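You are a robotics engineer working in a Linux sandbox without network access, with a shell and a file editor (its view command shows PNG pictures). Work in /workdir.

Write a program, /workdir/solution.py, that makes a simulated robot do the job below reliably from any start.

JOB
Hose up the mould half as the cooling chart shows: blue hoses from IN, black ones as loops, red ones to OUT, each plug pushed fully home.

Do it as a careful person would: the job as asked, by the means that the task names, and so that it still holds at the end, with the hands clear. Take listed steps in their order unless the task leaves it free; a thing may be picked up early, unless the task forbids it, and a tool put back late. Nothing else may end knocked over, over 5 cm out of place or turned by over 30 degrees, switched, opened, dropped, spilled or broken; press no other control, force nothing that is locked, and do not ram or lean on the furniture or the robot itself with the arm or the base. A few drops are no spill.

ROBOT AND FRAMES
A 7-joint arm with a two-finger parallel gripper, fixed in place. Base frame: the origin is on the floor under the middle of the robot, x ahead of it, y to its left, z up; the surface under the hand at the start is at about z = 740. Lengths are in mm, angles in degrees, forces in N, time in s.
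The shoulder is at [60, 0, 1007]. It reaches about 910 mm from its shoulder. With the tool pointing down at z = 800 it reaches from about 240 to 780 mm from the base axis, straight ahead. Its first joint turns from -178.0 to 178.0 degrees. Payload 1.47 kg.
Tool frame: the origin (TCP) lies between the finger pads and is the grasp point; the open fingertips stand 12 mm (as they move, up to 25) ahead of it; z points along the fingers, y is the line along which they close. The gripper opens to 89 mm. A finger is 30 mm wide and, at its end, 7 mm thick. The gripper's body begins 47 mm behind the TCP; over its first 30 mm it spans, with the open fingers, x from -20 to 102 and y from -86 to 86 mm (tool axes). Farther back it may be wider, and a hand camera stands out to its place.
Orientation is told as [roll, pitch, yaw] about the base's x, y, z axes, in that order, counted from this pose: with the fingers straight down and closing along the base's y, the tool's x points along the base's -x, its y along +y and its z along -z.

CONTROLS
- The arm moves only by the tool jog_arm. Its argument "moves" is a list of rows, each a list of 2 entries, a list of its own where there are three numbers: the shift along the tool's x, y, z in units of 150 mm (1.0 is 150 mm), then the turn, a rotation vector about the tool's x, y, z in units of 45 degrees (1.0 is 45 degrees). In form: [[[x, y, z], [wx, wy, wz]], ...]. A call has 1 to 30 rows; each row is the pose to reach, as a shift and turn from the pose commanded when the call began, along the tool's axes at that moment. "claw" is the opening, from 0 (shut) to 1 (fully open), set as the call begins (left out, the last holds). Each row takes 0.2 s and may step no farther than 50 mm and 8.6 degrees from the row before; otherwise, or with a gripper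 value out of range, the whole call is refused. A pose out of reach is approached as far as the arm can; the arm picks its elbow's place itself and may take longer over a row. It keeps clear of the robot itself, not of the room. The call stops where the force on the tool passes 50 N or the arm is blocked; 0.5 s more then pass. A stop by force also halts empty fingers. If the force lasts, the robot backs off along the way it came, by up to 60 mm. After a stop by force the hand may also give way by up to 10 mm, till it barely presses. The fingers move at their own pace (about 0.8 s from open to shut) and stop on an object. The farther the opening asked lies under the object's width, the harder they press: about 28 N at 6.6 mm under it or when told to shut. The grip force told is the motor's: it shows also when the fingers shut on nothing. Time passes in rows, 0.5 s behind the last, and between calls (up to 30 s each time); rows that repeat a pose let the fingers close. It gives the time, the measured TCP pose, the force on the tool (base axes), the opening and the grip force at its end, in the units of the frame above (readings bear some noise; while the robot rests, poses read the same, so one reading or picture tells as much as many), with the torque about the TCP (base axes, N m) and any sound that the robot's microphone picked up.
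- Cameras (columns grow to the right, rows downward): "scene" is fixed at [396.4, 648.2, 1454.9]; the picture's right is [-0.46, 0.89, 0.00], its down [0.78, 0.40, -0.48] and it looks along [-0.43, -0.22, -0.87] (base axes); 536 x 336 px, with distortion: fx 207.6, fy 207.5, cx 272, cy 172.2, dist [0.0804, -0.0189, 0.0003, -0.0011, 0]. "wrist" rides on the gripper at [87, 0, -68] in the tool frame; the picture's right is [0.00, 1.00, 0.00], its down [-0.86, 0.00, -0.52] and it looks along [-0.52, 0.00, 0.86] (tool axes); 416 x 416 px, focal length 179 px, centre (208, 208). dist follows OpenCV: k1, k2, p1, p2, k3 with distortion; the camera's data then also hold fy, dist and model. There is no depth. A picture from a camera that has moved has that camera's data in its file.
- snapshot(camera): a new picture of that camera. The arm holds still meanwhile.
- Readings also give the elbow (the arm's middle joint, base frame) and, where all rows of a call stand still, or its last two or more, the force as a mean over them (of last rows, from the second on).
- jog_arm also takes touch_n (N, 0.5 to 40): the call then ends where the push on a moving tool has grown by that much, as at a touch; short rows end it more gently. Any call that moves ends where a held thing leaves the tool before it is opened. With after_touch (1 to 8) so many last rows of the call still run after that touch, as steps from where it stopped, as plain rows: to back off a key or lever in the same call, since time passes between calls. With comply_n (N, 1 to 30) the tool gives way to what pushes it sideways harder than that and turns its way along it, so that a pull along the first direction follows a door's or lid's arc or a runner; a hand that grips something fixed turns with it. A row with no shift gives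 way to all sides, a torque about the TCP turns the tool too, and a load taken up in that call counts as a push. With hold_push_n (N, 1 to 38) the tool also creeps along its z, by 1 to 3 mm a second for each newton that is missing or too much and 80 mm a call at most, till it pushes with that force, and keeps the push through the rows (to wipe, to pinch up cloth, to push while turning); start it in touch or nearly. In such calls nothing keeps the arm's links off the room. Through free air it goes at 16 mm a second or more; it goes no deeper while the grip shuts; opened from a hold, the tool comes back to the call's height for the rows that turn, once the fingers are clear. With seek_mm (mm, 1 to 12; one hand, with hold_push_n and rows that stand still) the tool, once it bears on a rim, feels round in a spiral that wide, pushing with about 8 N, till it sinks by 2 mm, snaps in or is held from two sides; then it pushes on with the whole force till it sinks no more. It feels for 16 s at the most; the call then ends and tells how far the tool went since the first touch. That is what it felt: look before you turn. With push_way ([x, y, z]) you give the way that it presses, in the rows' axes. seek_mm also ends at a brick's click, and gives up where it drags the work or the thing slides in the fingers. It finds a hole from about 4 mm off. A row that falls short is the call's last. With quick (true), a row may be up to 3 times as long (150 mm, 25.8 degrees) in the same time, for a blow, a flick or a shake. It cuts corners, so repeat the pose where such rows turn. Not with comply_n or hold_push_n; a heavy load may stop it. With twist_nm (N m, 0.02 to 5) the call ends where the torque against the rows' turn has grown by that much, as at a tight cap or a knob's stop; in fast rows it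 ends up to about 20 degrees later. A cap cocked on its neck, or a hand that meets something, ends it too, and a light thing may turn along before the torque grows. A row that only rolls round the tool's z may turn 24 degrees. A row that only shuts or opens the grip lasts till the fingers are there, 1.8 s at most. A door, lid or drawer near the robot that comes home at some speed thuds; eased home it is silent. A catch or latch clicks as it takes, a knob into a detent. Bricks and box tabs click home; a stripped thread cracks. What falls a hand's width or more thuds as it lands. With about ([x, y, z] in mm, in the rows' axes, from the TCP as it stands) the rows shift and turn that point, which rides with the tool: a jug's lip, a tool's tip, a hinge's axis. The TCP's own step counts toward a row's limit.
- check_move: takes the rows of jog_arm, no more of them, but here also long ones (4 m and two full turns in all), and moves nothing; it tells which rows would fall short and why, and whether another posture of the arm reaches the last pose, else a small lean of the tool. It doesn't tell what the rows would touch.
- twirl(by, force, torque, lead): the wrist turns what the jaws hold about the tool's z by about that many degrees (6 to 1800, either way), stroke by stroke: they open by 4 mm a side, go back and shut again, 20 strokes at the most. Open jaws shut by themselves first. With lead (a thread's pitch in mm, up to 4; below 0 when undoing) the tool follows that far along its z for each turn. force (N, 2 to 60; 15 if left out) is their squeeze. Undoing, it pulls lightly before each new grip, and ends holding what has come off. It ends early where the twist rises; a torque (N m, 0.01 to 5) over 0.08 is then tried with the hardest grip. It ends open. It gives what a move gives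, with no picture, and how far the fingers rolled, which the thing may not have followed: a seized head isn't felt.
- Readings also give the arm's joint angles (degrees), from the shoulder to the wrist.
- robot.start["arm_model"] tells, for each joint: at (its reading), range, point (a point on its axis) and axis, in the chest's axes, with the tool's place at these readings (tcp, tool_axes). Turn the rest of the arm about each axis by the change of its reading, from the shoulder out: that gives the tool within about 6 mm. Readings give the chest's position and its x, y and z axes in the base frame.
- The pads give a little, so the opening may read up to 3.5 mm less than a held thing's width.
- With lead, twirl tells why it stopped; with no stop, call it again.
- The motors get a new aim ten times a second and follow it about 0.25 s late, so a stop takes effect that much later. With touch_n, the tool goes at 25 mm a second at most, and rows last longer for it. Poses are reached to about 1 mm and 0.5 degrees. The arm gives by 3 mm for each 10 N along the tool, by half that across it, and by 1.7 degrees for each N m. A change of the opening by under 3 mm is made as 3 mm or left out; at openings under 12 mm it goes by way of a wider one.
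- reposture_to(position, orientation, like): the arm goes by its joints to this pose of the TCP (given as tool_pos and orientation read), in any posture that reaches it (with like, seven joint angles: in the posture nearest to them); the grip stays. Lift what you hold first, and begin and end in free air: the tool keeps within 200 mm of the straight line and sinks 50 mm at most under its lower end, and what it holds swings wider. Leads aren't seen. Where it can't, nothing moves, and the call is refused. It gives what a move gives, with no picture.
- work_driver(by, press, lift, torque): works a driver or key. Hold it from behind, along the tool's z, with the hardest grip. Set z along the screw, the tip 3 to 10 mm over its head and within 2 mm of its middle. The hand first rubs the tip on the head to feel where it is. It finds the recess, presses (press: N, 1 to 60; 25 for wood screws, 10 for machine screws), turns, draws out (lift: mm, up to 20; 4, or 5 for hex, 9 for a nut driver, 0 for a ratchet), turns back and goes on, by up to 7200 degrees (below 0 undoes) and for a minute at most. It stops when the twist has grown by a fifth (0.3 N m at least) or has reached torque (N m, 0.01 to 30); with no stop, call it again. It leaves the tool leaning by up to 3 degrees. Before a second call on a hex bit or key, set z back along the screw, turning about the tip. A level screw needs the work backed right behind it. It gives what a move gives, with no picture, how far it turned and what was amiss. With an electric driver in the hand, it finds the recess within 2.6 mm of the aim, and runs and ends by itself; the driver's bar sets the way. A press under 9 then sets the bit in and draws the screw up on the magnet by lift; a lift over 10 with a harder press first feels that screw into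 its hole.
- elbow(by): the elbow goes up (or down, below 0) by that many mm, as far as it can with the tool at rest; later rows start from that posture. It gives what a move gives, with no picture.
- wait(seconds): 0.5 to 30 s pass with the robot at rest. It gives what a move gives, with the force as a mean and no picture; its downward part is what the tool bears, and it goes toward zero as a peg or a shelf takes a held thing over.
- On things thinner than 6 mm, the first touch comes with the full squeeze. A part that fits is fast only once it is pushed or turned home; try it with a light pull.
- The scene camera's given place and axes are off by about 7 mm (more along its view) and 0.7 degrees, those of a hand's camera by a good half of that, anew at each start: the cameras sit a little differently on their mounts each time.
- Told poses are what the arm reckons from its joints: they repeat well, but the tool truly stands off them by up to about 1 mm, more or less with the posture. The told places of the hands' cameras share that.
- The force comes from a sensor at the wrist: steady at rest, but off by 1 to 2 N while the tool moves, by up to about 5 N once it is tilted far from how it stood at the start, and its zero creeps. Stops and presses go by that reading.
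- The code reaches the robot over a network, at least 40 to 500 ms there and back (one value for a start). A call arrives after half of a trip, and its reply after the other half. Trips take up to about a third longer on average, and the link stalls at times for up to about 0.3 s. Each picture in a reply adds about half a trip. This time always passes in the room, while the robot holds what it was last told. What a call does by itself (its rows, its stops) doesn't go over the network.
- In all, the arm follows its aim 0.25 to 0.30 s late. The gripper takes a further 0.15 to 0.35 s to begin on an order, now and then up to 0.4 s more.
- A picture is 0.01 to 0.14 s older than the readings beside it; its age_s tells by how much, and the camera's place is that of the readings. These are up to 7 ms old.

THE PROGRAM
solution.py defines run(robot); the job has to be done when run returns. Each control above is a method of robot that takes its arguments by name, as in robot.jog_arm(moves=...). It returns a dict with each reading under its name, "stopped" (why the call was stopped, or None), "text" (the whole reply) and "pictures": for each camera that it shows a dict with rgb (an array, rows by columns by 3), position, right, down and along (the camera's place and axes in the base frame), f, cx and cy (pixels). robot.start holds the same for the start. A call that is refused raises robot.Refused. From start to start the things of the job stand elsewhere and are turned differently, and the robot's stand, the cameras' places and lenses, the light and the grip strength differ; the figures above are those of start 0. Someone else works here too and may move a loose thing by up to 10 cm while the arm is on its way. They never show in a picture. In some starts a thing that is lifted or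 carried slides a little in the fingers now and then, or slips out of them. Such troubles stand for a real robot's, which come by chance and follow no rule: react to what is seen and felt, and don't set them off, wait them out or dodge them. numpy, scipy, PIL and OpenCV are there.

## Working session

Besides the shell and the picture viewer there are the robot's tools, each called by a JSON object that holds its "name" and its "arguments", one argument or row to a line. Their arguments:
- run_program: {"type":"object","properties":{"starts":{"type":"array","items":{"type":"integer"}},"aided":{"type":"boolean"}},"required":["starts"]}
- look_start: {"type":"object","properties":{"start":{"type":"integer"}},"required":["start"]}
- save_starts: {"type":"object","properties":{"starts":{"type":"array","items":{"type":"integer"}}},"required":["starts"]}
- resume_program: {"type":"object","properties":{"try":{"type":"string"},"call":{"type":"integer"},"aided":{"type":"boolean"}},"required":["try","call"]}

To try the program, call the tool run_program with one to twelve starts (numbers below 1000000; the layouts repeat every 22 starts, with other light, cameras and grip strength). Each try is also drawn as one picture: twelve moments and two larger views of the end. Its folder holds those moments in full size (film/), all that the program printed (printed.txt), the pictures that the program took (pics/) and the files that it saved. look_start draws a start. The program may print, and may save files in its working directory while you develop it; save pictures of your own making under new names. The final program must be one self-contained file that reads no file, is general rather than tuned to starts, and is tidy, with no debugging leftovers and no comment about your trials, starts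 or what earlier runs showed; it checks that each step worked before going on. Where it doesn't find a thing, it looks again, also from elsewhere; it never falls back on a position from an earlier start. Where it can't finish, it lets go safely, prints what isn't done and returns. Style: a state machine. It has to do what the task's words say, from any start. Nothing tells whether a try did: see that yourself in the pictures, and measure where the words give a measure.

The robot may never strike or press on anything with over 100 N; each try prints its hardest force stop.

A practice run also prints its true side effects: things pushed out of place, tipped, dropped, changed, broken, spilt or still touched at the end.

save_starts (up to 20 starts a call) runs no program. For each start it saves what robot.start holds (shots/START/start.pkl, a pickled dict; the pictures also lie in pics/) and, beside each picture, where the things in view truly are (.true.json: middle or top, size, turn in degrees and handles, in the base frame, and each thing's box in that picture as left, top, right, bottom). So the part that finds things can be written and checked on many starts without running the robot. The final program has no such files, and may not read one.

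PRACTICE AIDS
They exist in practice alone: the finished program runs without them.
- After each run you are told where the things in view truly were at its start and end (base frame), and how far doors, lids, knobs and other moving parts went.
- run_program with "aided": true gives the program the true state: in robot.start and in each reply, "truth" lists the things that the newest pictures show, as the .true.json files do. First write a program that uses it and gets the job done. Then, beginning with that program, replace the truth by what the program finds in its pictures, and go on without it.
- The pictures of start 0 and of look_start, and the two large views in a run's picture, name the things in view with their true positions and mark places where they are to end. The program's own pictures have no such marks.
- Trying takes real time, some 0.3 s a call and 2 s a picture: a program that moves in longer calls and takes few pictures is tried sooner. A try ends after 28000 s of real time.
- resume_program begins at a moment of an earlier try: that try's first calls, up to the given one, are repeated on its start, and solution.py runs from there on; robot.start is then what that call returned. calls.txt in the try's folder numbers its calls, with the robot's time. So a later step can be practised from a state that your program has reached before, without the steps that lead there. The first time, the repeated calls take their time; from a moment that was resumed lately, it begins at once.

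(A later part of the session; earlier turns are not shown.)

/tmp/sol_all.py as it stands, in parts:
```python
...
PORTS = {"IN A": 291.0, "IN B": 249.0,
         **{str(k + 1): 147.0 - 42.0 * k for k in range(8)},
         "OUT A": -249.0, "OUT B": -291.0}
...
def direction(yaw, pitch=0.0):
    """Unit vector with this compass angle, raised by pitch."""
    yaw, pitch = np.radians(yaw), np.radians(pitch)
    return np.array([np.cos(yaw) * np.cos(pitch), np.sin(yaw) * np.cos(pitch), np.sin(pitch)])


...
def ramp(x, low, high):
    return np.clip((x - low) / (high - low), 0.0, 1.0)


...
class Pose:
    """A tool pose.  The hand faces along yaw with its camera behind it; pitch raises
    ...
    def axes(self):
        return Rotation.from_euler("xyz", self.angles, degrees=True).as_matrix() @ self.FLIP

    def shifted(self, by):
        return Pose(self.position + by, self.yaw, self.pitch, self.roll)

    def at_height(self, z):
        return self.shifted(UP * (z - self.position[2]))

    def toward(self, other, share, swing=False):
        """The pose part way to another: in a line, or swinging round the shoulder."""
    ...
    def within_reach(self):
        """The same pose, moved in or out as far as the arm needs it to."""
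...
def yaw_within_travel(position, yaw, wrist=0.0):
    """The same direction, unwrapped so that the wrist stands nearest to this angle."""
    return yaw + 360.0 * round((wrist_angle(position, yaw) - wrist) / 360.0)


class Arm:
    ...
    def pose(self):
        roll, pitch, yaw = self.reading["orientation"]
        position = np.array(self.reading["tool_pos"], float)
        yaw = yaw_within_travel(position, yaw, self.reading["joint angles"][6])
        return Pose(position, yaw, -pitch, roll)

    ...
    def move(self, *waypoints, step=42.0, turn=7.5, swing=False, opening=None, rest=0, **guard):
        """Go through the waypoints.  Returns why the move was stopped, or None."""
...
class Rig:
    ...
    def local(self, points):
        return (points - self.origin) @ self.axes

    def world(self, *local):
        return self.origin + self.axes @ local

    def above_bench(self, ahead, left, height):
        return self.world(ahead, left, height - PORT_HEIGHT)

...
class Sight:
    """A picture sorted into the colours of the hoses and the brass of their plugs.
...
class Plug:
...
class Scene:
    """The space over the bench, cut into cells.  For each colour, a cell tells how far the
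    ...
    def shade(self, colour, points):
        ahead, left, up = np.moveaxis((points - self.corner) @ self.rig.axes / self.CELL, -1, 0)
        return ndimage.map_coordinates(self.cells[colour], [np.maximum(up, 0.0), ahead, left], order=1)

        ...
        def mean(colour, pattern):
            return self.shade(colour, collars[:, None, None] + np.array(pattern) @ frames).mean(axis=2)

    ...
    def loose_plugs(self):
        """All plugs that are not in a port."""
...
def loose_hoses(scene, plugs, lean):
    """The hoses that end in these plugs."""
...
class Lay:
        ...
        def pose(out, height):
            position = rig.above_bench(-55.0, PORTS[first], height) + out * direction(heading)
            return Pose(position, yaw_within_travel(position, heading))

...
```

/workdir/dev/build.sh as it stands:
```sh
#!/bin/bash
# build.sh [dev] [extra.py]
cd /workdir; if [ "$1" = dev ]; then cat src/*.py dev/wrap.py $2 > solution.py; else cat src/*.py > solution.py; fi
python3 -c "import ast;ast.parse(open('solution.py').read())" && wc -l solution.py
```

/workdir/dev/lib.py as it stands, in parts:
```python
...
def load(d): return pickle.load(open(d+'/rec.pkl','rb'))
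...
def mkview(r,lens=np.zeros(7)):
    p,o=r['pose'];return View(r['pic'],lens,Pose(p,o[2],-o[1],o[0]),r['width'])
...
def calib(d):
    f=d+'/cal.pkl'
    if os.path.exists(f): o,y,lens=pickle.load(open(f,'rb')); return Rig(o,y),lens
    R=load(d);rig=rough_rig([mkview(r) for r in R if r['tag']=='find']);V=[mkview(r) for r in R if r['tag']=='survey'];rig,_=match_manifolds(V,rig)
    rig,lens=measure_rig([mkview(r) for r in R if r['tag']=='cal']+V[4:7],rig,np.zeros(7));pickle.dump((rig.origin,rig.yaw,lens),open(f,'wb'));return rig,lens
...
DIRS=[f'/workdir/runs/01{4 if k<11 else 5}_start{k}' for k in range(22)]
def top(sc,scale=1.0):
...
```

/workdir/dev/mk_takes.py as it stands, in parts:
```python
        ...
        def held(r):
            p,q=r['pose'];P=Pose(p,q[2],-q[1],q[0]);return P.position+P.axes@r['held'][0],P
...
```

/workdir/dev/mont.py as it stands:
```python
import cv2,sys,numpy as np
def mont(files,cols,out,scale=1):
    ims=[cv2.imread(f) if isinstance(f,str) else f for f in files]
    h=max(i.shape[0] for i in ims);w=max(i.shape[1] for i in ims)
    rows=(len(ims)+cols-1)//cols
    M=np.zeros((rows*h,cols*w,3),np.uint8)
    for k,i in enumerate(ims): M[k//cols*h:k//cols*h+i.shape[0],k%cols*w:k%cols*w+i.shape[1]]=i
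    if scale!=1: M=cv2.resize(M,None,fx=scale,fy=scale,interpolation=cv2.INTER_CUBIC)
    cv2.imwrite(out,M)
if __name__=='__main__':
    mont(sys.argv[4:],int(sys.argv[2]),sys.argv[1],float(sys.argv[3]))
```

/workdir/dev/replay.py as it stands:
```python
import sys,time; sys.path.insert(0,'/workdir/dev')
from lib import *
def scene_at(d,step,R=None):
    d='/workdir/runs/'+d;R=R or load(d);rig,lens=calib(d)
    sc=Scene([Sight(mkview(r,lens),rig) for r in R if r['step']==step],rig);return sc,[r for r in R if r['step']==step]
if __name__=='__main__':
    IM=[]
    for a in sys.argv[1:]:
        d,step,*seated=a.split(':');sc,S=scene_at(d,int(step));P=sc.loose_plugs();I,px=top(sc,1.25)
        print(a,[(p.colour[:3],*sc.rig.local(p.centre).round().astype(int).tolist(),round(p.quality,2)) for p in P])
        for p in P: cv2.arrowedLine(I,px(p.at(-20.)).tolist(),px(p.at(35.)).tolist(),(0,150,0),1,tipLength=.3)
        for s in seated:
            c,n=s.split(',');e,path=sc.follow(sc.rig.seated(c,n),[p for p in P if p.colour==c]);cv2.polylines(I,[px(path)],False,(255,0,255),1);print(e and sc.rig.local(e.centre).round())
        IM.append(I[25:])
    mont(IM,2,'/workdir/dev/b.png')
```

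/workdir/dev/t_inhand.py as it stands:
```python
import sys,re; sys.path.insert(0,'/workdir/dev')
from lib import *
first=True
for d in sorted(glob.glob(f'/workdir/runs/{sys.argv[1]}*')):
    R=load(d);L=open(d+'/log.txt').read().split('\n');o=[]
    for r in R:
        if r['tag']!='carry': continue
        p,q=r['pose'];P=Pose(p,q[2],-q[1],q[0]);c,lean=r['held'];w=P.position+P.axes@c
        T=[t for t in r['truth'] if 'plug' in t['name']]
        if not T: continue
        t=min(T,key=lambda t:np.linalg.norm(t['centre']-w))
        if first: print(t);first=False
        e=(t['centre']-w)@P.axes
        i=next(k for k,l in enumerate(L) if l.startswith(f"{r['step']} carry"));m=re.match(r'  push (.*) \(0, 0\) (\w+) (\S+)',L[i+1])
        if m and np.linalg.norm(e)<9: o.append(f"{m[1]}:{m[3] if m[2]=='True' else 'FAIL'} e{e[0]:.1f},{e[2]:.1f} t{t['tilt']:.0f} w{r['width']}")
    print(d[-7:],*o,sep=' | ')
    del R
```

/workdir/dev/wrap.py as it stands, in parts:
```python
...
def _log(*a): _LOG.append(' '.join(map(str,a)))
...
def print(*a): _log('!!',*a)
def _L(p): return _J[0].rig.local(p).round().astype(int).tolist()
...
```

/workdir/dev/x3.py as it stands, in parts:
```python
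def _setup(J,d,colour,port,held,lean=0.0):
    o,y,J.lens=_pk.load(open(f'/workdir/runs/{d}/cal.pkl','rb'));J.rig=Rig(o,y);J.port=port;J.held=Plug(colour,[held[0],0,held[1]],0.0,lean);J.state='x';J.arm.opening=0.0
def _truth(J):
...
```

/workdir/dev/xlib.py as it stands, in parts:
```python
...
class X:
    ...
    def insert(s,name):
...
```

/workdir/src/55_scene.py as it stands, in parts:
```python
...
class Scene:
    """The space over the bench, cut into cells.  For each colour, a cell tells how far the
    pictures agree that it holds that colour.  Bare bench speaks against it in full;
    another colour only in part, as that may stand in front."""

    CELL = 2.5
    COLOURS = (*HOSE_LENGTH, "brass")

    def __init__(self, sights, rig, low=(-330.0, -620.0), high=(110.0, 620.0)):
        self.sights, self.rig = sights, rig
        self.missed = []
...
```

View /workdir/dev/b.png

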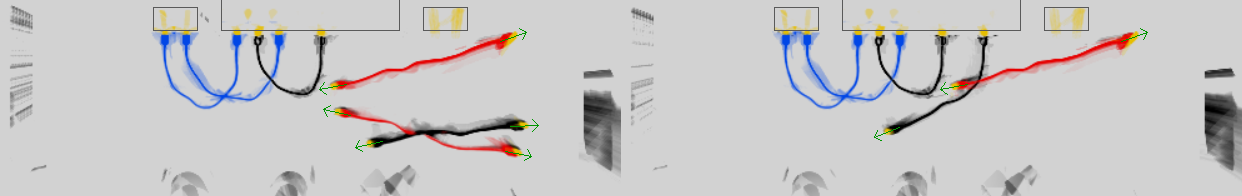

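```bash
cd /workdir && cat > dev/x4.py <<'E'


def _setup(J,d,colour,port,held,lean=0.0):
    o,y,J.lens=_pk.load(open(f'/workdir/runs/{d}/cal.pkl','rb'));J.rig=Rig(o,y);J.port=port;J.held=Plug(colour,[held[0],0,held[1]],0.0,lean);J.state='x';J.arm.opening=0.0
_S=[]
def _scene(J,note=''):
    r=J.arm.robot.snapshot(camera='scene');_S.append(np.array(r['pictures']['scene']['rgb']))
    P=[(t['name'][:3],_L(np.array(t['centre']))) for t in r['truth'] if 'plug' in t['name'] and J.rig.local(np.array(t['centre']))[0]<-120]
    _log(note,_L(J.arm.pose.position),str(P).replace(', ',',').replace("'",''));_pk.dump(_S,open('scene.pkl','wb'))
def _hook(J):
    _setup(J,'019_start7','black','7',(10.5,18.4));arm,rig=J.arm,J.rig
    a=arm.aim;_scene(J,'start')
    for k in range(1,10):
        p=Pose(a.position,a.yaw);p.position=rig.world(-226+17*k/9,-134+270*k/9,0);p=p.at_height(rig.bench+55+70*ramp(90+30*k,100,300))
        arm.move(p,touch_n=12.);_scene(J,'pull')
    drawn = Pose(arm.aim.position, arm.aim.yaw).shifted(-30.0 * arm.aim.axes[:, 0]).at_height(rig.bench + 140.0)
    arm.move(drawn,touch_n=12.);_scene(J,'drawn')
    class S: pass
    heading=rig.yaw+180-61;pos=rig.above_bench(-55,PORTS['7'],262+75)+202*direction(heading);h=Pose(pos,yaw_within_travel(pos,heading)).within_reach()
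    for k in range(1,6):
        arm.move(drawn.toward(h,k/5,True),touch_n=12.);_scene(J,'lift')
    raise SystemExit
E
dev/build.sh dev dev/x4.py
```

```text
1646 solution.py
```

{"name": "resume_program", "arguments": {
  "try": "runs/019_start7",
  "call": 396,
  "aided": true
}}

```text
start 7: the program ran to its end; ended at 674 s after 31 calls; force stops 0; side effects: cool red a on the floor; cool red b on the floor; cool black a is still touched; picture: runs/022_start7/film.png
truly, at the start (base frame, mm): blue hose middle [662.0, 82.0, 744.0]; blue hose plug middle [701.0, 257.0, 748.0], turned -15.0 degrees; blue hose plug middle [623.0, -94.0, 748.0], turned -177.0 degrees; blue hose middle [624.0, -2.0, 744.0]; blue hose plug middle [662.0, 174.0, 748.0], turned -15.0 degrees; blue hose plug middle [587.0, -178.0, 748.0], turned -176.0 degrees; black hose middle [475.0, 91.0, 744.0]; black hose plug middle [461.0, 240.0, 748.0], turned 3.0 degrees; black hose plug middle [489.0, -58.0, 748.0], turned -170.0 degrees; black hose middle [469.0, -455.0, 747.0]; black hose plug middle [448.0, -307.0, 748.0], turned 0.0 degrees; black hose plug middle [484.0, -604.0, 748.0], turned -172.0 degrees; red hose middle [464.0, -416.0, 745.0]; red hose plug middle [511.0, -243.0, 748.0], turned 172.0 degrees; red hose plug middle [431.0, -592.0, 748.0], turned -7.0 degrees; red hose middle [649.0, -361.0, 744.0]
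truly, at the end (base frame, mm): blue hose middle [579.0, -30.0, 778.0]; blue hose plug middle [665.0, 65.0, 788.0], turned -76.0 degrees; blue hose plug middle [665.0, -121.0, 788.0], turned -93.0 degrees; blue hose middle [574.0, 32.0, 775.0]; blue hose plug middle [664.0, -37.0, 788.0], turned 91.0 degrees; blue hose plug middle [665.0, 107.0, 788.0], turned -159.0 degrees; black hose middle [588.0, -147.0, 782.0]; black hose plug middle [665.0, -79.0, 788.0], turned -94.0 degrees; black hose plug middle [664.0, -205.0, 788.0], turned -108.0 degrees; black hose middle [479.0, -46.0, 967.0]; black hose plug middle [527.0, -122.0, 1059.0], turned -158.0 degrees; black hose plug middle [464.0, -22.0, 823.0], turned 101.0 degrees; red hose middle [311.0, -344.0, 4.0]; red hose middle [610.0, -409.0, 745.0]; red hose plug middle [564.0, -235.0, 748.0], turned 11.0 degrees
```

```bash
cd /workdir && cat runs/022_start7/log.txt; python3 - <<'E'
import sys; sys.path.insert(0,'/workdir/dev')
from lib import *
S=pickle.load(open('/workdir/runs/022_start7/scene.pkl','rb'))
I=[cv2.resize(cv2.cvtColor(s,cv2.COLOR_RGB2BGR)[10:130,110:300],None,fx=2.1,fy=2.1,interpolation=cv2.INTER_CUBIC) for s in S]
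mont(I,4,'/workdir/dev/a.png')
E
```

```text
start [-223, -134, 3] [(bla,[-225,-123,-16]),(red,[-168,-58,-39])]
pull [-224, -103, 14] [(bla,[-226,-93,-5]),(red,[-168,-58,-39])]
pull [-222, -74, 25] [(bla,[-225,-63,6]),(red,[-168,-58,-39])]
pull [-221, -44, 35] [(bla,[-223,-33,16]),(red,[-168,-58,-39])]
pull [-218, -14, 45] [(bla,[-221,-3,26]),(red,[-168,-58,-39])]
pull [-217, 16, 56] [(bla,[-219,27,37]),(red,[-168,-58,-39])]
pull [-215, 46, 66] [(bla,[-217,58,47]),(red,[-168,-58,-39])]
pull [-213, 76, 77] [(bla,[-216,87,58]),(red,[-168,-58,-39])]
pull [-211, 105, 77] [(bla,[-213,117,58]),(red,[-168,-58,-39])]
pull [-210, 136, 77] [(bla,[-212,147,58]),(red,[-168,-58,-39])]
drawn [-203, 106, 92] [(bla,[-206,117,73]),(red,[-168,-58,-39])]
lift [-193, 99, 132] [(bla,[-189,110,113]),(red,[-168,-58,-39])]
lift [-183, 92, 171] [(bla,[-174,99,152]),(bla,[-190,-89,-32]),(red,[-190,-52,-38])]
  heard thud, thud
lift [-173, 86, 210] [(bla,[-161,87,191]),(bla,[-298,111,-39]),(red,[-360,-339,-779])]
lift [-162, 79, 250] [(bla,[-152,74,231]),(bla,[-269,124,-3]),(red,[-360,-339,-779])]
lift [-153, 71, 289] [(bla,[-148,62,270]),(bla,[-207,166,35]),(red,[-360,-339,-779])]
```

View /workdir/dev/a.png

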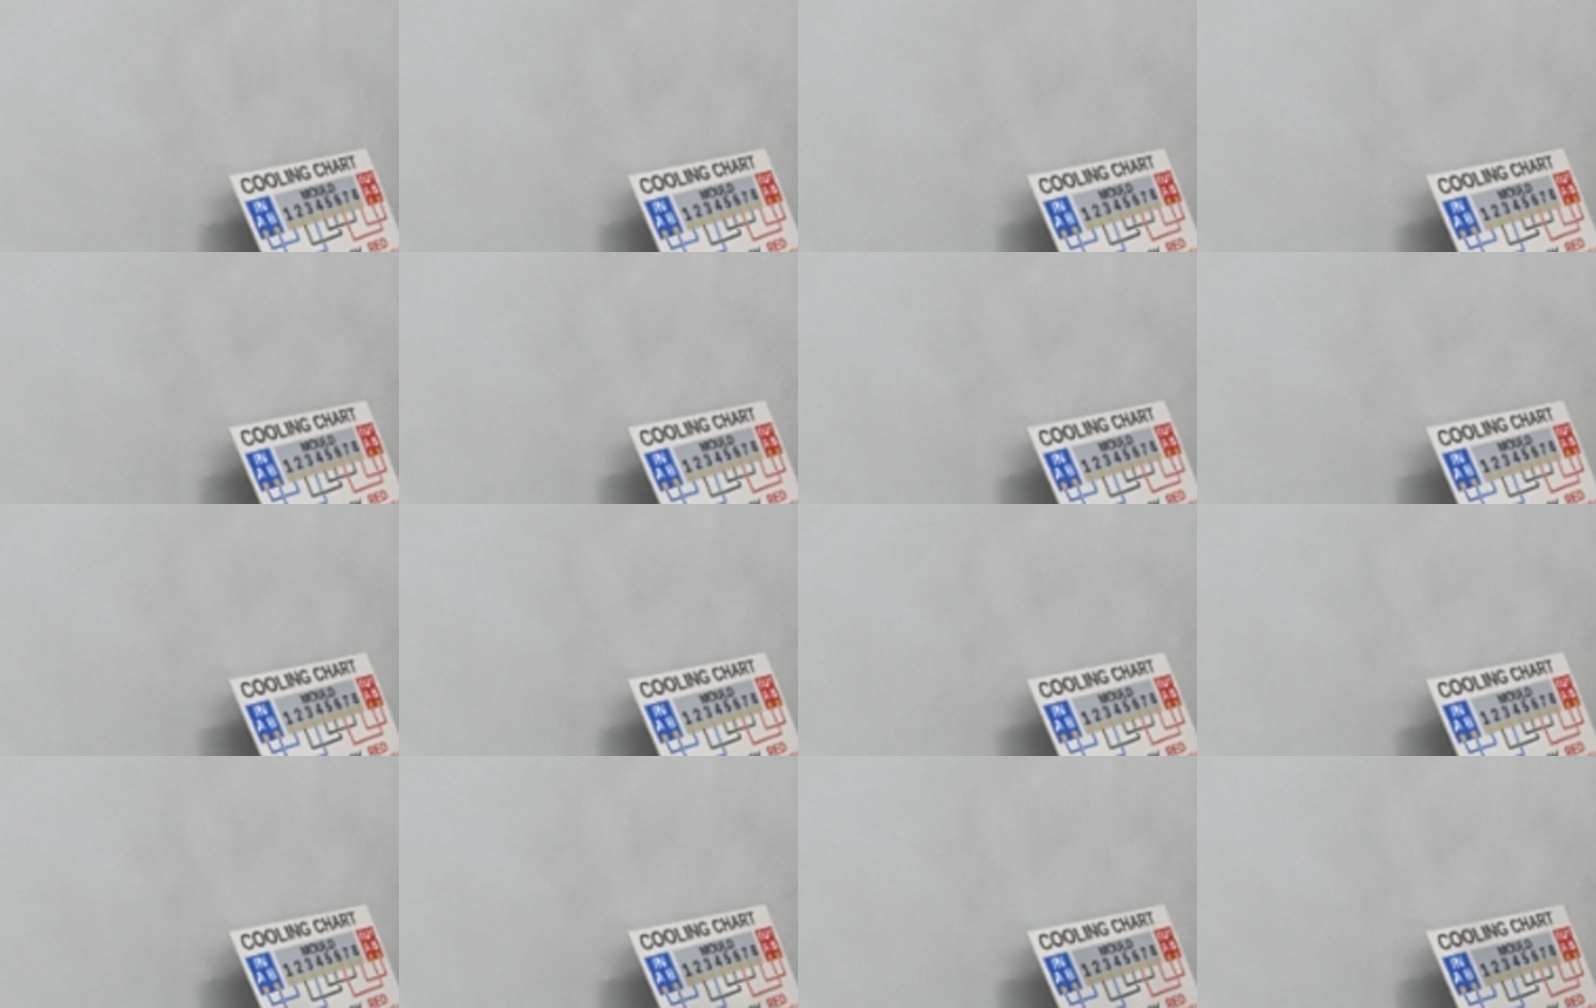

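```bash
cd /workdir && python3 - <<'E'
import sys; sys.path.insert(0,'/workdir/dev')
from lib import *
S=pickle.load(open('/workdir/runs/022_start7/scene.pkl','rb'))
I=[cv2.cvtColor(s,cv2.COLOR_RGB2BGR) for s in (S[0],S[9])]
mont(I,2,'/workdir/dev/a.png')
E
```

```text
(no output)
```

View /workdir/dev/a.png

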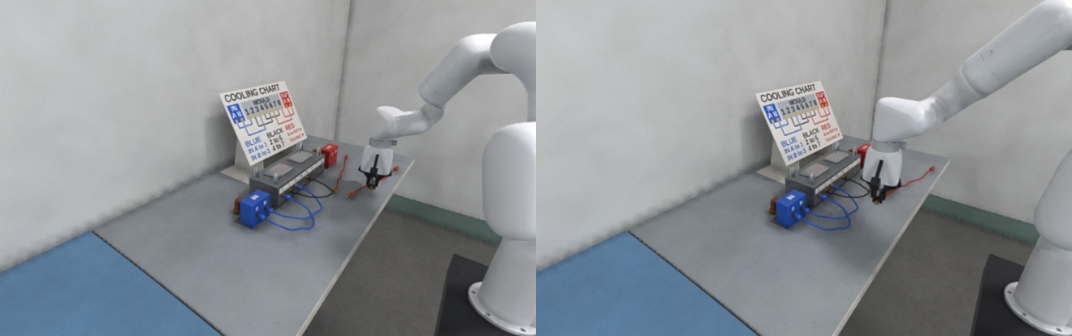

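```bash
cd /workdir && python3 - <<'E'
import sys; sys.path.insert(0,'/workdir/dev')
from lib import *
S=pickle.load(open('/workdir/runs/022_start7/scene.pkl','rb'))
I=[cv2.resize(cv2.cvtColor(S[k],cv2.COLOR_RGB2BGR)[130:250,290:420],None,fx=4,fy=4,interpolation=cv2.INTER_CUBIC) for k in (9,10,11,12,13,14)]
mont(I,3,'/workdir/dev/a.png')
E
```

```text
(no output)
```

View /workdir/dev/a.png

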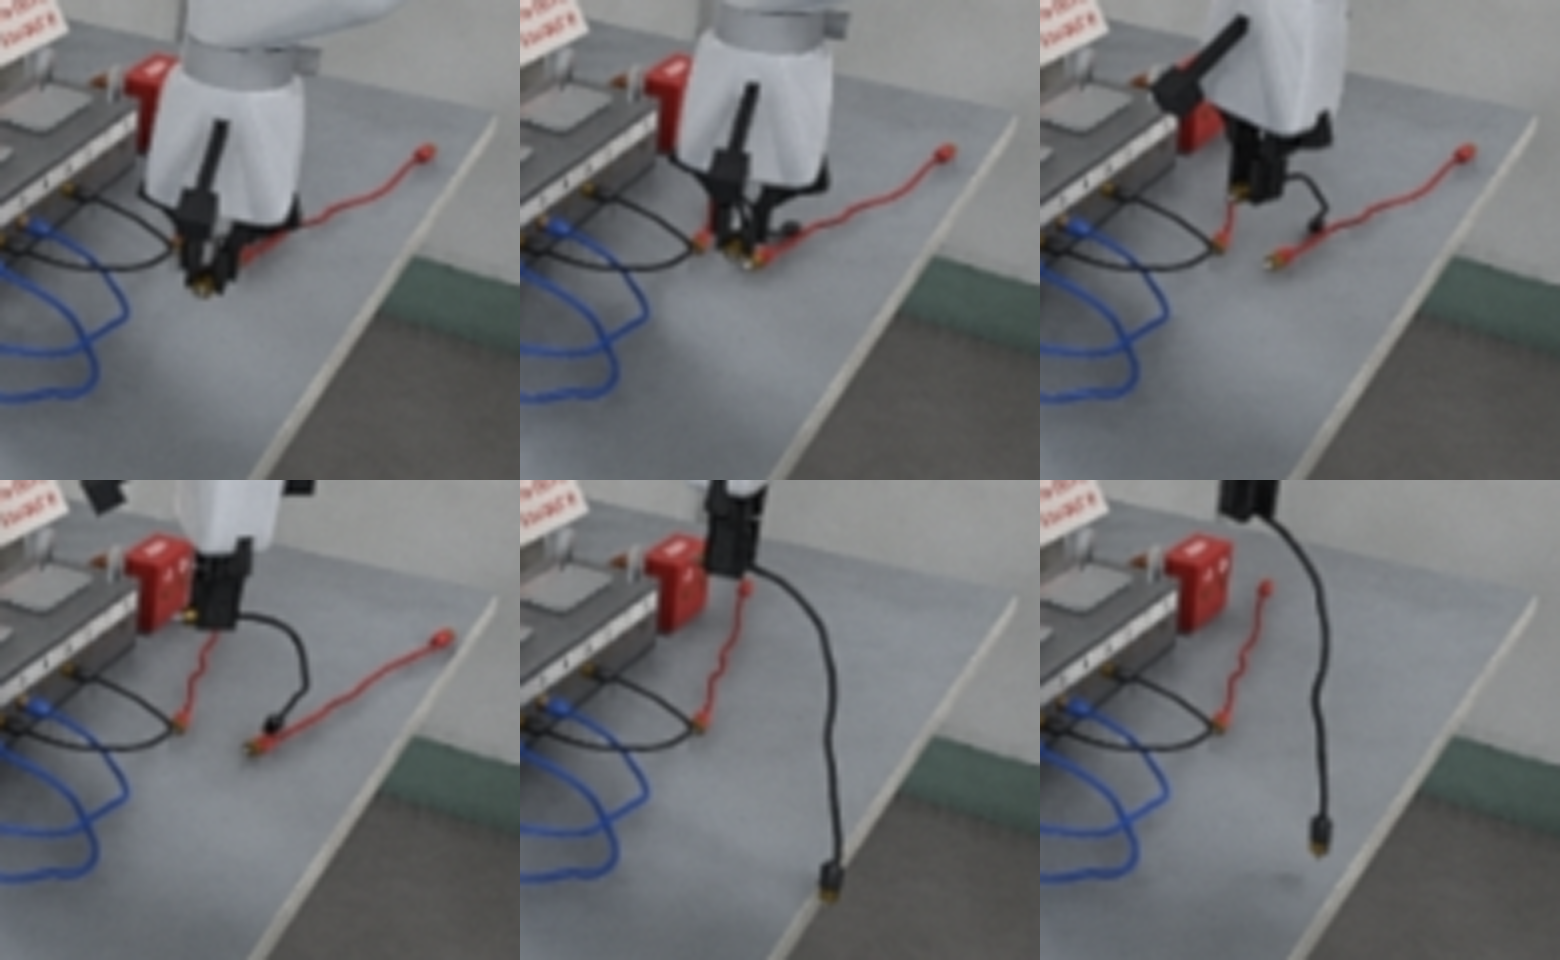

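```bash
cd /workdir && nproc && free -g | head -2 && cat > dev/t_cross.py <<'E'
import sys,time; sys.path.insert(0,'/workdir/dev')
from lib import *
from multiprocessing import Pool
def one(k):
    d=DIRS[k];R=load(d);rig,lens=calib(d)
    sc=Scene([Sight(mkview(r,lens),rig) for r in R if r['tag']=='survey'],rig);P=sc.loose_plugs();H=loose_hoses(sc,P,0.)
    T={tuple(t['centre']):t for r in R for t in r['truth'] or [] if 'corners' in t and 'hose' in t['name']}
    def tz(h):
        t=[t for t in T.values() if t['name'].startswith(h.colour)];return min(t,key=lambda t:np.linalg.norm(t['centre']-h.path.mean(0)))['top_z']-round(rig.bench)
    I,px=top(sc,1.0);out=[]
    for a,b in itertools.combinations(H,2):
        D=np.linalg.norm(a.path[:,None,:2]-b.path[None,:,:2],axis=2)
        if D.min()<8:
            i,j=np.unravel_index(D.argmin(),D.shape);c=(a.path[i]+b.path[j])/2
            def hgt(h,i):
                zs=np.arange(2,18,1.);S=np.array([sc.shade(h.colour,h.path[max(i-5,0):i+6]*[1,1,0]+[0,0,rig.bench+z]) for z in zs]).mean(1);w=np.maximum(S-.7*S.max(),0);return round(float(w@zs/w.sum()),1)
            def low(h,i):
                p=h.path[max(i-2,0):i+3];p=np.concatenate([p[:-1]+s*np.diff(p,axis=0) for s in(0,.25,.5,.75)]);return round(float(sc.shade(h.colour,p).min()),2)
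            out.append(f"{a.colour}/{b.colour} at {rig.local(c)[:2].round().astype(int).tolist()} n{int((D.min(1)<8).sum())} true {tz(a)-tz(b):.0f} dz {(a.path[max(i-4,0):i+5,2].mean()-b.path[max(j-4,0):j+5,2].mean()):.1f} h {hgt(a,i)-hgt(b,j):.1f} low {low(a,i)} {low(b,j)}")
            cv2.circle(I,px(a.path[i]).tolist(),6,(0,160,0),1)
    cv2.line(I,px(rig.world(-287,-600,0)).tolist(),px(rig.world(-287,600,0)).tolist(),(0,0,0),1)
    cv2.putText(I,str(k),(5,40),0,.6,(0,0,0),1)
    return k,len(P),out,I[25:]
if __name__=='__main__':
    with Pool(2) as p: X=p.map(one,list(map(int,sys.argv[1:])))
    for k,n,out,I in X: print(k,n,*out,sep=' | ')
    mont([x[3] for x in X],3,f'/workdir/dev/b.png')
E
time python3 dev/t_cross.py 0 4 6 7 11 13 15 16 18 20 21
```

```text
2
               total        used        free      shared  buff/cache   available
Mem:               3           0           3           0           0           3
0 | 12 | blue/blue at [-54, 148] n9 true 0 dz -4.6 h -0.8 low 0.84 0.89
4 | 12 | blue/blue at [-17, 296] n3 true -1 dz -6.8 h -2.6 low 0.79 0.86
6 | 12 | blue/blue at [-86, 239] n1 true 0 dz 2.2 h 2.9 low 0.74 0.85
7 | 12 | red/black at [-206, -213] n5 true -2 dz -2.3 h -1.8 low 0.07 0.67
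11 | 12 | black/blue at [-213, 263] n10 true -1 dz 0.0 h -0.4 low 0.01 0.71
13 | 12 | red/red at [-92, -125] n3 true 3 dz 7.1 h 2.8 low 0.91 0.85
15 | 12 | red/red at [-55, -200] n15 true 2 dz -3.9 h -0.3 low 0.88 0.9 | blue/black at [-154, 174] n3 true -3 dz -5.8 h -3.4 low 0.35 0.85
16 | 12 | red/red at [-95, -234] n3 true -4 dz -3.6 h -2.9 low 0.91 0.82
18 | 12 | blue/black at [-187, 275] n3 true 1 dz 5.8 h 3.2 low 0.76 0.07
20 | 12 | blue/blue at [-24, 268] n4 true 3 dz 3.9 h 2.5 low 0.89 0.81 | red/black at [-194, -49] n3 true -9 dz -3.1 h -4.6 low 0.24 0.89
21 | 12 | blue/black at [-171, 166] n4 true -2 dz -5.2 h -3.1 low 0.2 0.77
real	0m32.547s
user	0m57.649s
sys	0m2.304s
```

View /workdir/dev/b.png

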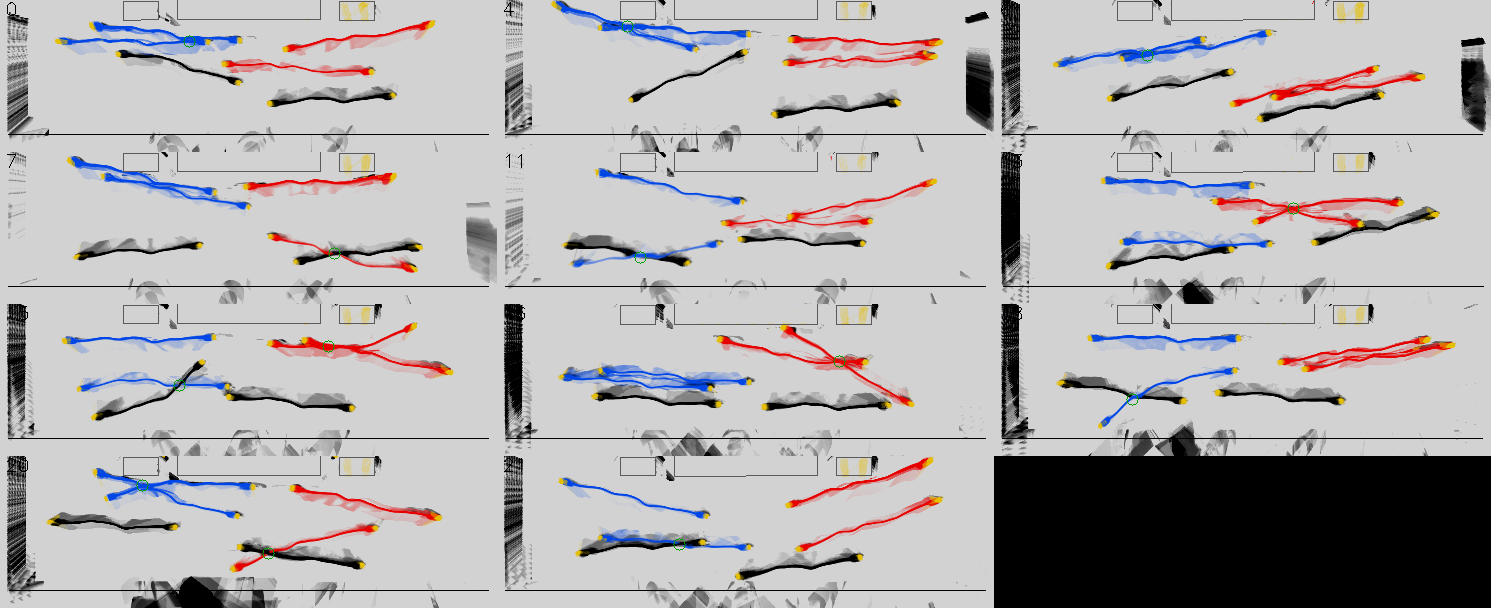

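```bash
cd /workdir && cut -c1-200 runs/020_start15/log.txt | sed 's/, /,/g'; python3 dev/t_inhand.py 019
```

```text
true e[0.0,-0.3,-0.4] rig[-61.3,1.4,35.1] t90
  heard snap
pitch 0 yaw 0 6.5:19 6.5:19 6.8:21 10.0:15snap lat [0.5,-2.9] off [-0.9,7.2]
  heard pop
  pull 15 true e[0.3,0.6,0.2] rig[-35.1,-0.7,-0.9] t90
  heard snap
pitch 2 yaw 0 6.5:20 6.5:19 6.8:22 10.2:15snap lat [0.5,-3.1] off [-0.7,9.5]
  heard pop
  pull 14 true e[0.3,0.1,-0.4] rig[-35.1,-0.7,-0.9] t92
  heard snap
pitch 5 yaw 0 6.5:21 6.5:22 7.0:23 10.3:18snap lat [0.1,-1.5] off [-1.8,9.3]
  heard pop
  pull 18 true e[-0.3,-0.1,0.6] rig[-35.8,0.0,-2.9] t93
  heard snap
pitch -3 yaw 0 6.4:28 6.4:30 7.2:31 11.4:25snap lat [0.4,-3.5] off [-2.3,11.5]
  heard pop
  pull 15 true e[-0.9,0.3,-0.5] rig[-36.6,-0.7,1.1] t87
  heard snap
pitch 8 yaw 0 7.6:33 8.1:33 8.2:35 13.7:27snap lat [-0.1,-1.3] off [-2.3,13.7]
  heard pop
  pull 21 true e[-3.6,0.1,0.4] rig[-38.0,-0.7,-3.9] t93
pitch -6 yaw 0 9.1:24 9.4:25 10.1:32 10.9:38 lat [-2.5,-2.2] off [-2.3,9.5]
  pull 28 true e[-0.9,0.0,0.6] rig[-35.8,0.0,1.1] t84
  heard snap
pitch 2 yaw 4 7.1:18 7.6:21 7.9:22 10.7:17snap lat [0.8,-1.8] off [-1.6,8.8]
  heard pop
  pull 19 true e[-1.1,0.3,0.5] rig[-36.6,-2.1,-1.9] t91
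pitch 11 yaw 0 5.8:31 6.0:32 6.4:34 6.6:37 lat [-0.6,1.8] off [-2.3,13.8]
  pull 15 true e[-1.5,0.4,0.8] rig[-36.6,-0.7,-4.9] t101
pitch -9 yaw 0 5.2:31 5.4:34 5.5:35 5.6:39 lat [-1.5,1.6] off [-3.8,9.3]
  pull 1 true e[-1.4,0.4,0.9] rig[-36.6,-0.7,2.1] t81
pitch 2 yaw 8 7.0:34 7.1:35 8.1:35 8.2:38 lat [-0.6,1.6] off [-2.4,13.8]
  pull 14 true e[-1.5,0.0,1.2] rig[-36.6,-3.5,-1.9] t92
pitch 1 yaw 0 3.4:3 4.8:7 5.9:9 6.2:11 lat [-0.5,1.2] off [-0.1,3.5]
true e[-0.9,0.2,0.3] rig[-14.6,-0.0,0.1] t90
released true e[-0.7,-1.1,1.0] rig[-15.3,0.7,-0.9] t94
true e[-0.7,-1.1,1.0] rig[-15.3,0.7,-0.9] t94

{'name': 'blue hose plug', 'centre': [317.0, 479.0, 823.0], 'size': [17.0, 17.0, 40.0], 'yaw': -46.0, 'tilt': 90, 'foot_top_z': [814.0, 832.0]}
start15 | 1:5.1:18 e1.0,-0.8 t90 w16.8 | IN A:6.2:20 e0.7,0.3 t90 w15.5 | 3:6.2:24 e1.1,-0.6 t93 w16.8 | IN B:6.6:25 e0.5,0.1 t91 w16.0 | 2:5.3:25 e1.3,-1.0 t94 w16.8 | 5:7.1:34 e0.2,0.4 t84 w16.8 | 4:4.8:15 e0.9,0.2 t90 w16.8 | 7:8.3:18 e0.6,0.8 t86 w16.0 | 6:6.2:29 e0.2,-0.6 t93 w16.4 | OUT A:6.3:26 e0.2,0.0 t94 w15.5 | 8:5.9:22 e-0.1,-0.1 t90 w16.8 | OUT B:6.5:19 e-0.3,0.4 t88 w16.4
start16 | 1:5.7:23 e0.5,-1.5 t90 w16.8 | IN A:5.3:17 e0.2,-1.2 t91 w15.9 | IN B:5.2:27 e0.5,-1.0 t90 w16.8 | 3:5.6:27 e0.0,-1.6 t87 w16.5 | 5:5.3:23 e1.6,-1.7 t90 w16.8 | 2:5.4:28 e0.8,-0.9 t88 w16.8 | 4:4.4:16 e1.5,-1.4 t91 w16.8 | 7:FAIL e0.3,-1.2 t84 w15.9 | 7:6.1:38 e0.6,-0.6 t84 w15.6 | OUT A:5.4:16 e0.2,-0.9 t90 w16.8 | 6:6.3:26 e-0.0,-0.4 t90 w15.9 | OUT B:5.4:21 e0.4,-1.8 t91 w16.8 | 8:6.1:30 e-0.2,-1.1 t90 w15.9
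start20 | 1:4.8:24 e-0.1,0.8 t93 w15.6 | IN A:5.9:29 e-0.0,0.8 t90 w16.4 | 3:5.3:24 e-0.1,-0.3 t93 w16.9 | IN B:5.4:25 e0.4,1.0 t90 w16.1 | 5:4.4:18 e0.5,1.3 t90 w15.6 | 2:5.0:25 e0.2,0.4 t90 w16.4 | 4:6.0:21 e-0.7,1.6 t90 w15.6 | 7:6.3:38 e-0.5,0.4 t84 w16.1 | 6:5.9:18 e-0.5,0.4 t90 w16.9 | OUT A:FAIL e-0.4,1.2 t85 w16.1 | OUT A:6.6:29 e-0.8,1.2 t90 w16.9 | OUT B:5.6:22 e-0.4,0.1 t92 w15.6
_start4 | IN A:FAIL e0.8,-2.3 t98 w15.5 | 1:6.0:22 e1.4,0.8 t87 w15.5 | IN A:5.6:16 e0.9,-0.1 t88 w16.9 | IN B:5.7:28 e1.1,0.1 t91 w16.6 | 3:6.3:21 e1.0,-0.6 t90 w15.8 | 5:5.3:22 e1.7,-0.1 t90 w16.9 | 2:7.9:18 e1.2,0.0 t87 w16.6 | 4:5.6:28 e1.1,0.0 t91 w16.9 | 7:5.6:18 e0.4,1.1 t84 w15.8 | OUT B:6.1:28 e0.7,-0.1 t90 w16.9 | 8:6.5:17 e-0.1,-0.9 t90 w16.9
_start6 | 1:4.7:21 e0.4,0.1 t90 w16.8 | IN A:5.4:24 e-0.3,0.6 t90 w15.5 | IN B:5.7:29 e0.3,0.5 t87 w15.5 | 3:5.5:24 e-0.9,-0.5 t90 w16.8 | 5:5.5:29 e0.2,-0.2 t90 w16.8 | 2:4.7:25 e0.4,0.4 t88 w16.0 | 7:4.1:27 e0.2,-0.6 t90 w16.8 | 4:4.7:16 e0.3,0.2 t88 w16.0 | OUT A:5.0:19 e0.3,0.3 t90 w15.5 | OUT B:4.5:26 e-0.7,-0.3 t92 w16.8 | 8:4.6:24 e-0.7,0.5 t90 w16.8
_start7 | IN A:6.9:15 e1.0,-0.1 t90 w16.8 | 1:5.2:32 e0.5,0.0 t89 w16.4 | IN B:5.4:30 e1.1,-0.1 t90 w16.8 | 3:5.4:18 e1.0,0.1 t93 w16.0 | 5:4.7:18 e1.0,0.0 t90 w16.8 | 2:5.2:24 e0.9,-0.2 t87 w16.0 | 7:5.2:19 e0.8,0.1 t87 w15.6 | 4:5.4:27 e0.4,-0.2 t88 w16.8 | OUT A:5.8:24 e0.0,0.3 t91 w16.8
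```

```bash
cd /workdir && sed -n 1,40p src/60_chart.py; grep -n "Link" src/*.py
```

```text
# ---------------------------------------------------------------------------- the chart

class Link:
    """One hose of the chart: its colour and its two ports."""

    def __init__(self, colour, *ports):
        self.colour, self.ports = colour, ports

    def covers(self, rig, point):
        """Whether this hose, once plugged in, keeps the hand off a point of the bench."""
        ahead, left, _ = rig.local(point)
        low, high = sorted(PORTS[name] for name in self.ports)
        return ahead > -175.0 and low - 55.0 < left < high + 55.0

    def __str__(self):
        return f"{self.colour} hose from {self.ports[0]} to {self.ports[1]}"


def chart_dots(rgb):
    """The row of yellow dots that stand for the ports, from left to right."""
    red, green, blue = np.moveaxis(rgb, 2, 0)
    yellow = (green > 1.35 * blue) & (green > 0.62 * red) & (red > green) & (red > 70)
    _, _, boxes, middles = cv2.connectedComponentsWithStats(yellow.astype(np.uint8))
    dots = middles[(boxes[:, 4] > 15) & (boxes[:, 2:4].max(axis=1) < 24)]
    row = dots[:0]
    for a, b in itertools.combinations(dots, 2):
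        along = unit(b - a)
        in_line = dots[np.abs((dots - a) @ [-along[1], along[0]]) < 4.0]
        if abs(along[1]) < 0.25 and len(in_line) > len(row):
            row = in_line
    return row[np.argsort(row[:, 0])]


def pairings(items):
    if not items:
        yield []
    for other in items[1:]:
        for rest in pairings([item for item in items[1:] if item != other]):
src/60_chart.py:5:class Link:
src/60_chart.py:78:                links.append(Link(colour, *ports))
```

```bash
cd /workdir && python3 dev/sum.py 019_start15 -v | head -12 | cut -c1-200; python3 dev/replay.py 019_start15:4 019_start15:13 019_start15:18 019_start15:26 019_start15:31 019_start15:36 > /dev/null; grep -n survey runs/019_start15/log.txt | cut -d' ' -f1 | cut -d: -f2 | tr '\n' ' '
```

```text
== 019_start15 T 1180

 s4(12) blu[-163,415,-40]y102c0.0>1 pull ok18 
 s13(11) drag [-211,390,-39] [46.0,20.0,0.0] o 26.0 pr -15.0 0.0 cost [1.0,1.3] 
 s17(11) blu[-168,416,-40]y96c0.0>IN A ok20 
 s23(10) blu[-43,451,-40]y90c0.3>3 ok24 
 s31(9) drag [-194,314,-39] [46.0,20.0,0.0] o 26.0 pr -15.0 9.0 cost [2.4,2.8] 
 s35(9) blu[-150,340,-40]y91c0.2>IN B ok25 
 s41(8) bla[-184,44,-40]y86c0.0>2 ok25 
 s49(7) bla[-203,-87,-40]y-111c0.1>5 ok34 
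 s55(6) bla[-245,384,-40]y110c0.1>4 ok15 
 s63(5) bla[-204,-171,-40]y-111c0.0>7 ok18 
4 13 17 23 31 35 41 49 55 63 69 77 83 88 96 102 
```

```bash
cd /workdir && python3 dev/replay.py 019_start15:4 019_start15:13 019_start15:17 019_start15:31 019_start15:35 019_start15:55 | cut -c1-330
```

```text
019_start15:4 [('red', -9, -408, -40, 0.96), ('red', -120, -496, -40, 0.96), ('red', -50, -59, -41, 0.95), ('bla', -100, 120, -41, 0.94), ('blu', -158, 59, -39, 0.95), ('blu', -43, 452, -40, 0.94), ('bla', -234, 379, -41, 0.94), ('blu', -35, 93, -39, 0.94), ('blu', -163, 415, -40, 0.94), ('bla', -212, -253, -40, 0.9), ('red', -4
019_start15:13 [('red', -9, -409, -40, 0.96), ('red', -120, -496, -40, 0.96), ('red', -50, -59, -41, 0.95), ('blu', -35, 93, -39, 0.95), ('blu', -43, 451, -40, 0.94), ('blu', -213, 396, -39, 0.94), ('bla', -245, 384, -40, 0.93), ('bla', -184, 44, -40, 0.92), ('bla', -112, 119, -40, 0.91), ('bla', -212, -253, -40, 0.9), ('red', -
019_start15:17 [('red', -8, -408, -40, 0.97), ('red', -120, -496, -40, 0.96), ('red', -50, -59, -41, 0.95), ('blu', -43, 451, -40, 0.95), ('blu', -35, 93, -39, 0.95), ('bla', -245, 384, -40, 0.94), ('blu', -168, 416, -40, 0.93), ('bla', -184, 44, -40, 0.92), ('bla', -112, 119, -40, 0.91), ('bla', -212, -253, -40, 0.91), ('red', 
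019_start15:31 [('red', -9, -408, -40, 0.97), ('red', -120, -496, -40, 0.95), ('red', -50, -59, -40, 0.95), ('bla', -245, 384, -40, 0.94), ('blu', -195, 321, -39, 0.94), ('bla', -184, 43, -40, 0.92), ('bla', -212, -254, -40, 0.9), ('red', -43, -146, -39, 0.88), ('bla', -113, 120, -40, 0.88)]
019_start15:35 [('red', -8, -408, -40, 0.97), ('red', -120, -496, -40, 0.96), ('red', -50, -59, -40, 0.95), ('bla', -245, 384, -40, 0.94), ('blu', -150, 340, -40, 0.94), ('bla', -184, 44, -40, 0.91), ('bla', -212, -253, -40, 0.9), ('red', -43, -146, -39, 0.88), ('blu', -114, 120, -39, 0.61)]
019_start15:55 [('red', -9, -408, -40, 0.96), ('red', -120, -496, -40, 0.96), ('red', -50, -59, -40, 0.95), ('bla', -245, 384, -40, 0.94), ('bla', -112, 119, -40, 0.89), ('red', -43, -146, -39, 0.88)]
```

View /workdir/dev/b.png

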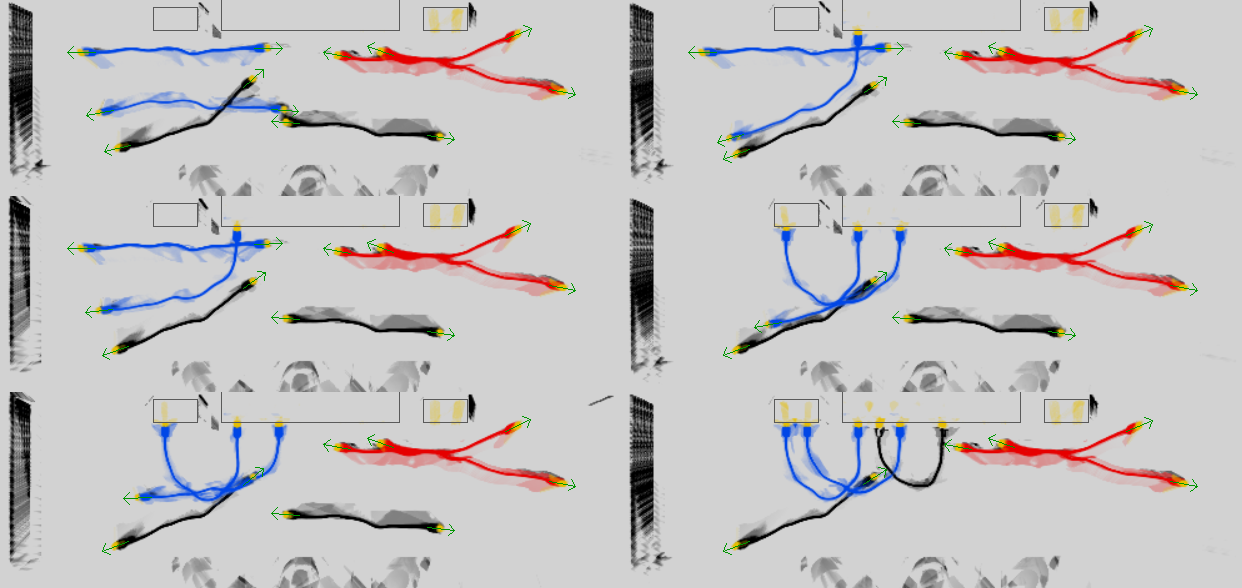

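```bash
cd /workdir && cat > dev/t_land.py <<'E'
import sys,re,glob,numpy as np
for f in sorted(glob.glob(f'/workdir/runs/{sys.argv[1]}*/log.txt')):
    plan=None;o=[]
    for l in open(f):
        m=re.match(r'  take (\w+) \[(\S+), (\S+), \S+\].* -> (.*) landing \[(\S+), (\S+), \S+\] (\S+)',l)
        if m: plan=(m[1][:3]+'>'+m[4],np.array([int(m[5]),int(m[6])]),m[7]);continue
        m=re.match(r'  (take \w+|drag) \[(\S+), (\S+), \S+\]',l)
        if m and plan: e=np.array([int(m[2]),int(m[3])])-plan[1];o.append(f"{plan[0]} {plan[1].tolist()} c{plan[2]} e{e.tolist()}{'D' if m[1]=='drag' else ''}".replace(', ',','));plan=None
    print(f.split('/')[-2][4:],*o,sep=' | ')
E
python3 dev/t_land.py 019
```

```text
start15 | blu>1 [-206,431] c0.1 e[-5,-41]D | blu>3 [-176,362] c0.1 e[-18,-48]D | bla>2 [-190,-120] c0.0 e[-13,33] | bla>4 [-190,-204] c0.0 e[-14,33] | red>6 [-221,-339] c0.0 e[-11,34] | red>8 [-221,-423] c0.0 e[1,26]
start16 | blu>1 [-235,414] c0.0 e[-13,-38] | blu>IN B [-235,-18] c0.1 e[-6,31] | bla>5 [-213,188] c0.1 e[-7,-32] | bla>4 [-190,-204] c0.0 e[-12,34] | red>OUT A [-221,27] c0.0 e[-10,-32] | red>OUT B [-221,-15] c0.0 e[2,-28]
start20 | blu>1 [-221,423] c0.0 e[0,-26] | blu>3 [-221,339] c0.0 e[-18,-38] | bla>5 [-202,196] c0.1 e[-12,-37] | bla>4 [-223,-180] c0.1 e[-11,38] | red>6 [-221,-339] c0.0 e[-5,32] | red>8 [-221,-423] c0.0 e[-2,27]
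start4 | blu>1 [-221,423] c0.0 e[-26,-55] | blu>IN B [-221,-27] c0.0 e[-9,33] | bla>5 [-202,196] c0.0 e[-10,-34] | bla>4 [-190,-204] c0.0 e[-14,35] | red>OUT A [-221,27] c0.0 e[-10,-25] | red>OUT B [-221,-15] c0.0 e[-4,-32]
start6 | blu>1 [-160,451] c0.2 e[-13,-36] | blu>IN B [-127,-65] c0.2 e[-19,40] | bla>5 [-213,188] c0.1 e[-7,-31] | bla>7 [-202,112] c0.0 e[-5,-31] | red>OUT A [-221,27] c0.0 e[-11,-41] | red>OUT B [-221,-15] c0.0 e[-22,-44]
start7 | blu>IN A [-221,15] c0.0 e[-16,36] | blu>IN B [-221,-27] c0.0 e[-2,28] | bla>5 [-202,196] c0.0 e[-9,-32] | bla>7 [-190,120] c0.0 e[-11,-37] | red>OUT A [-221,27] c0.0 e[-23,-46]
```

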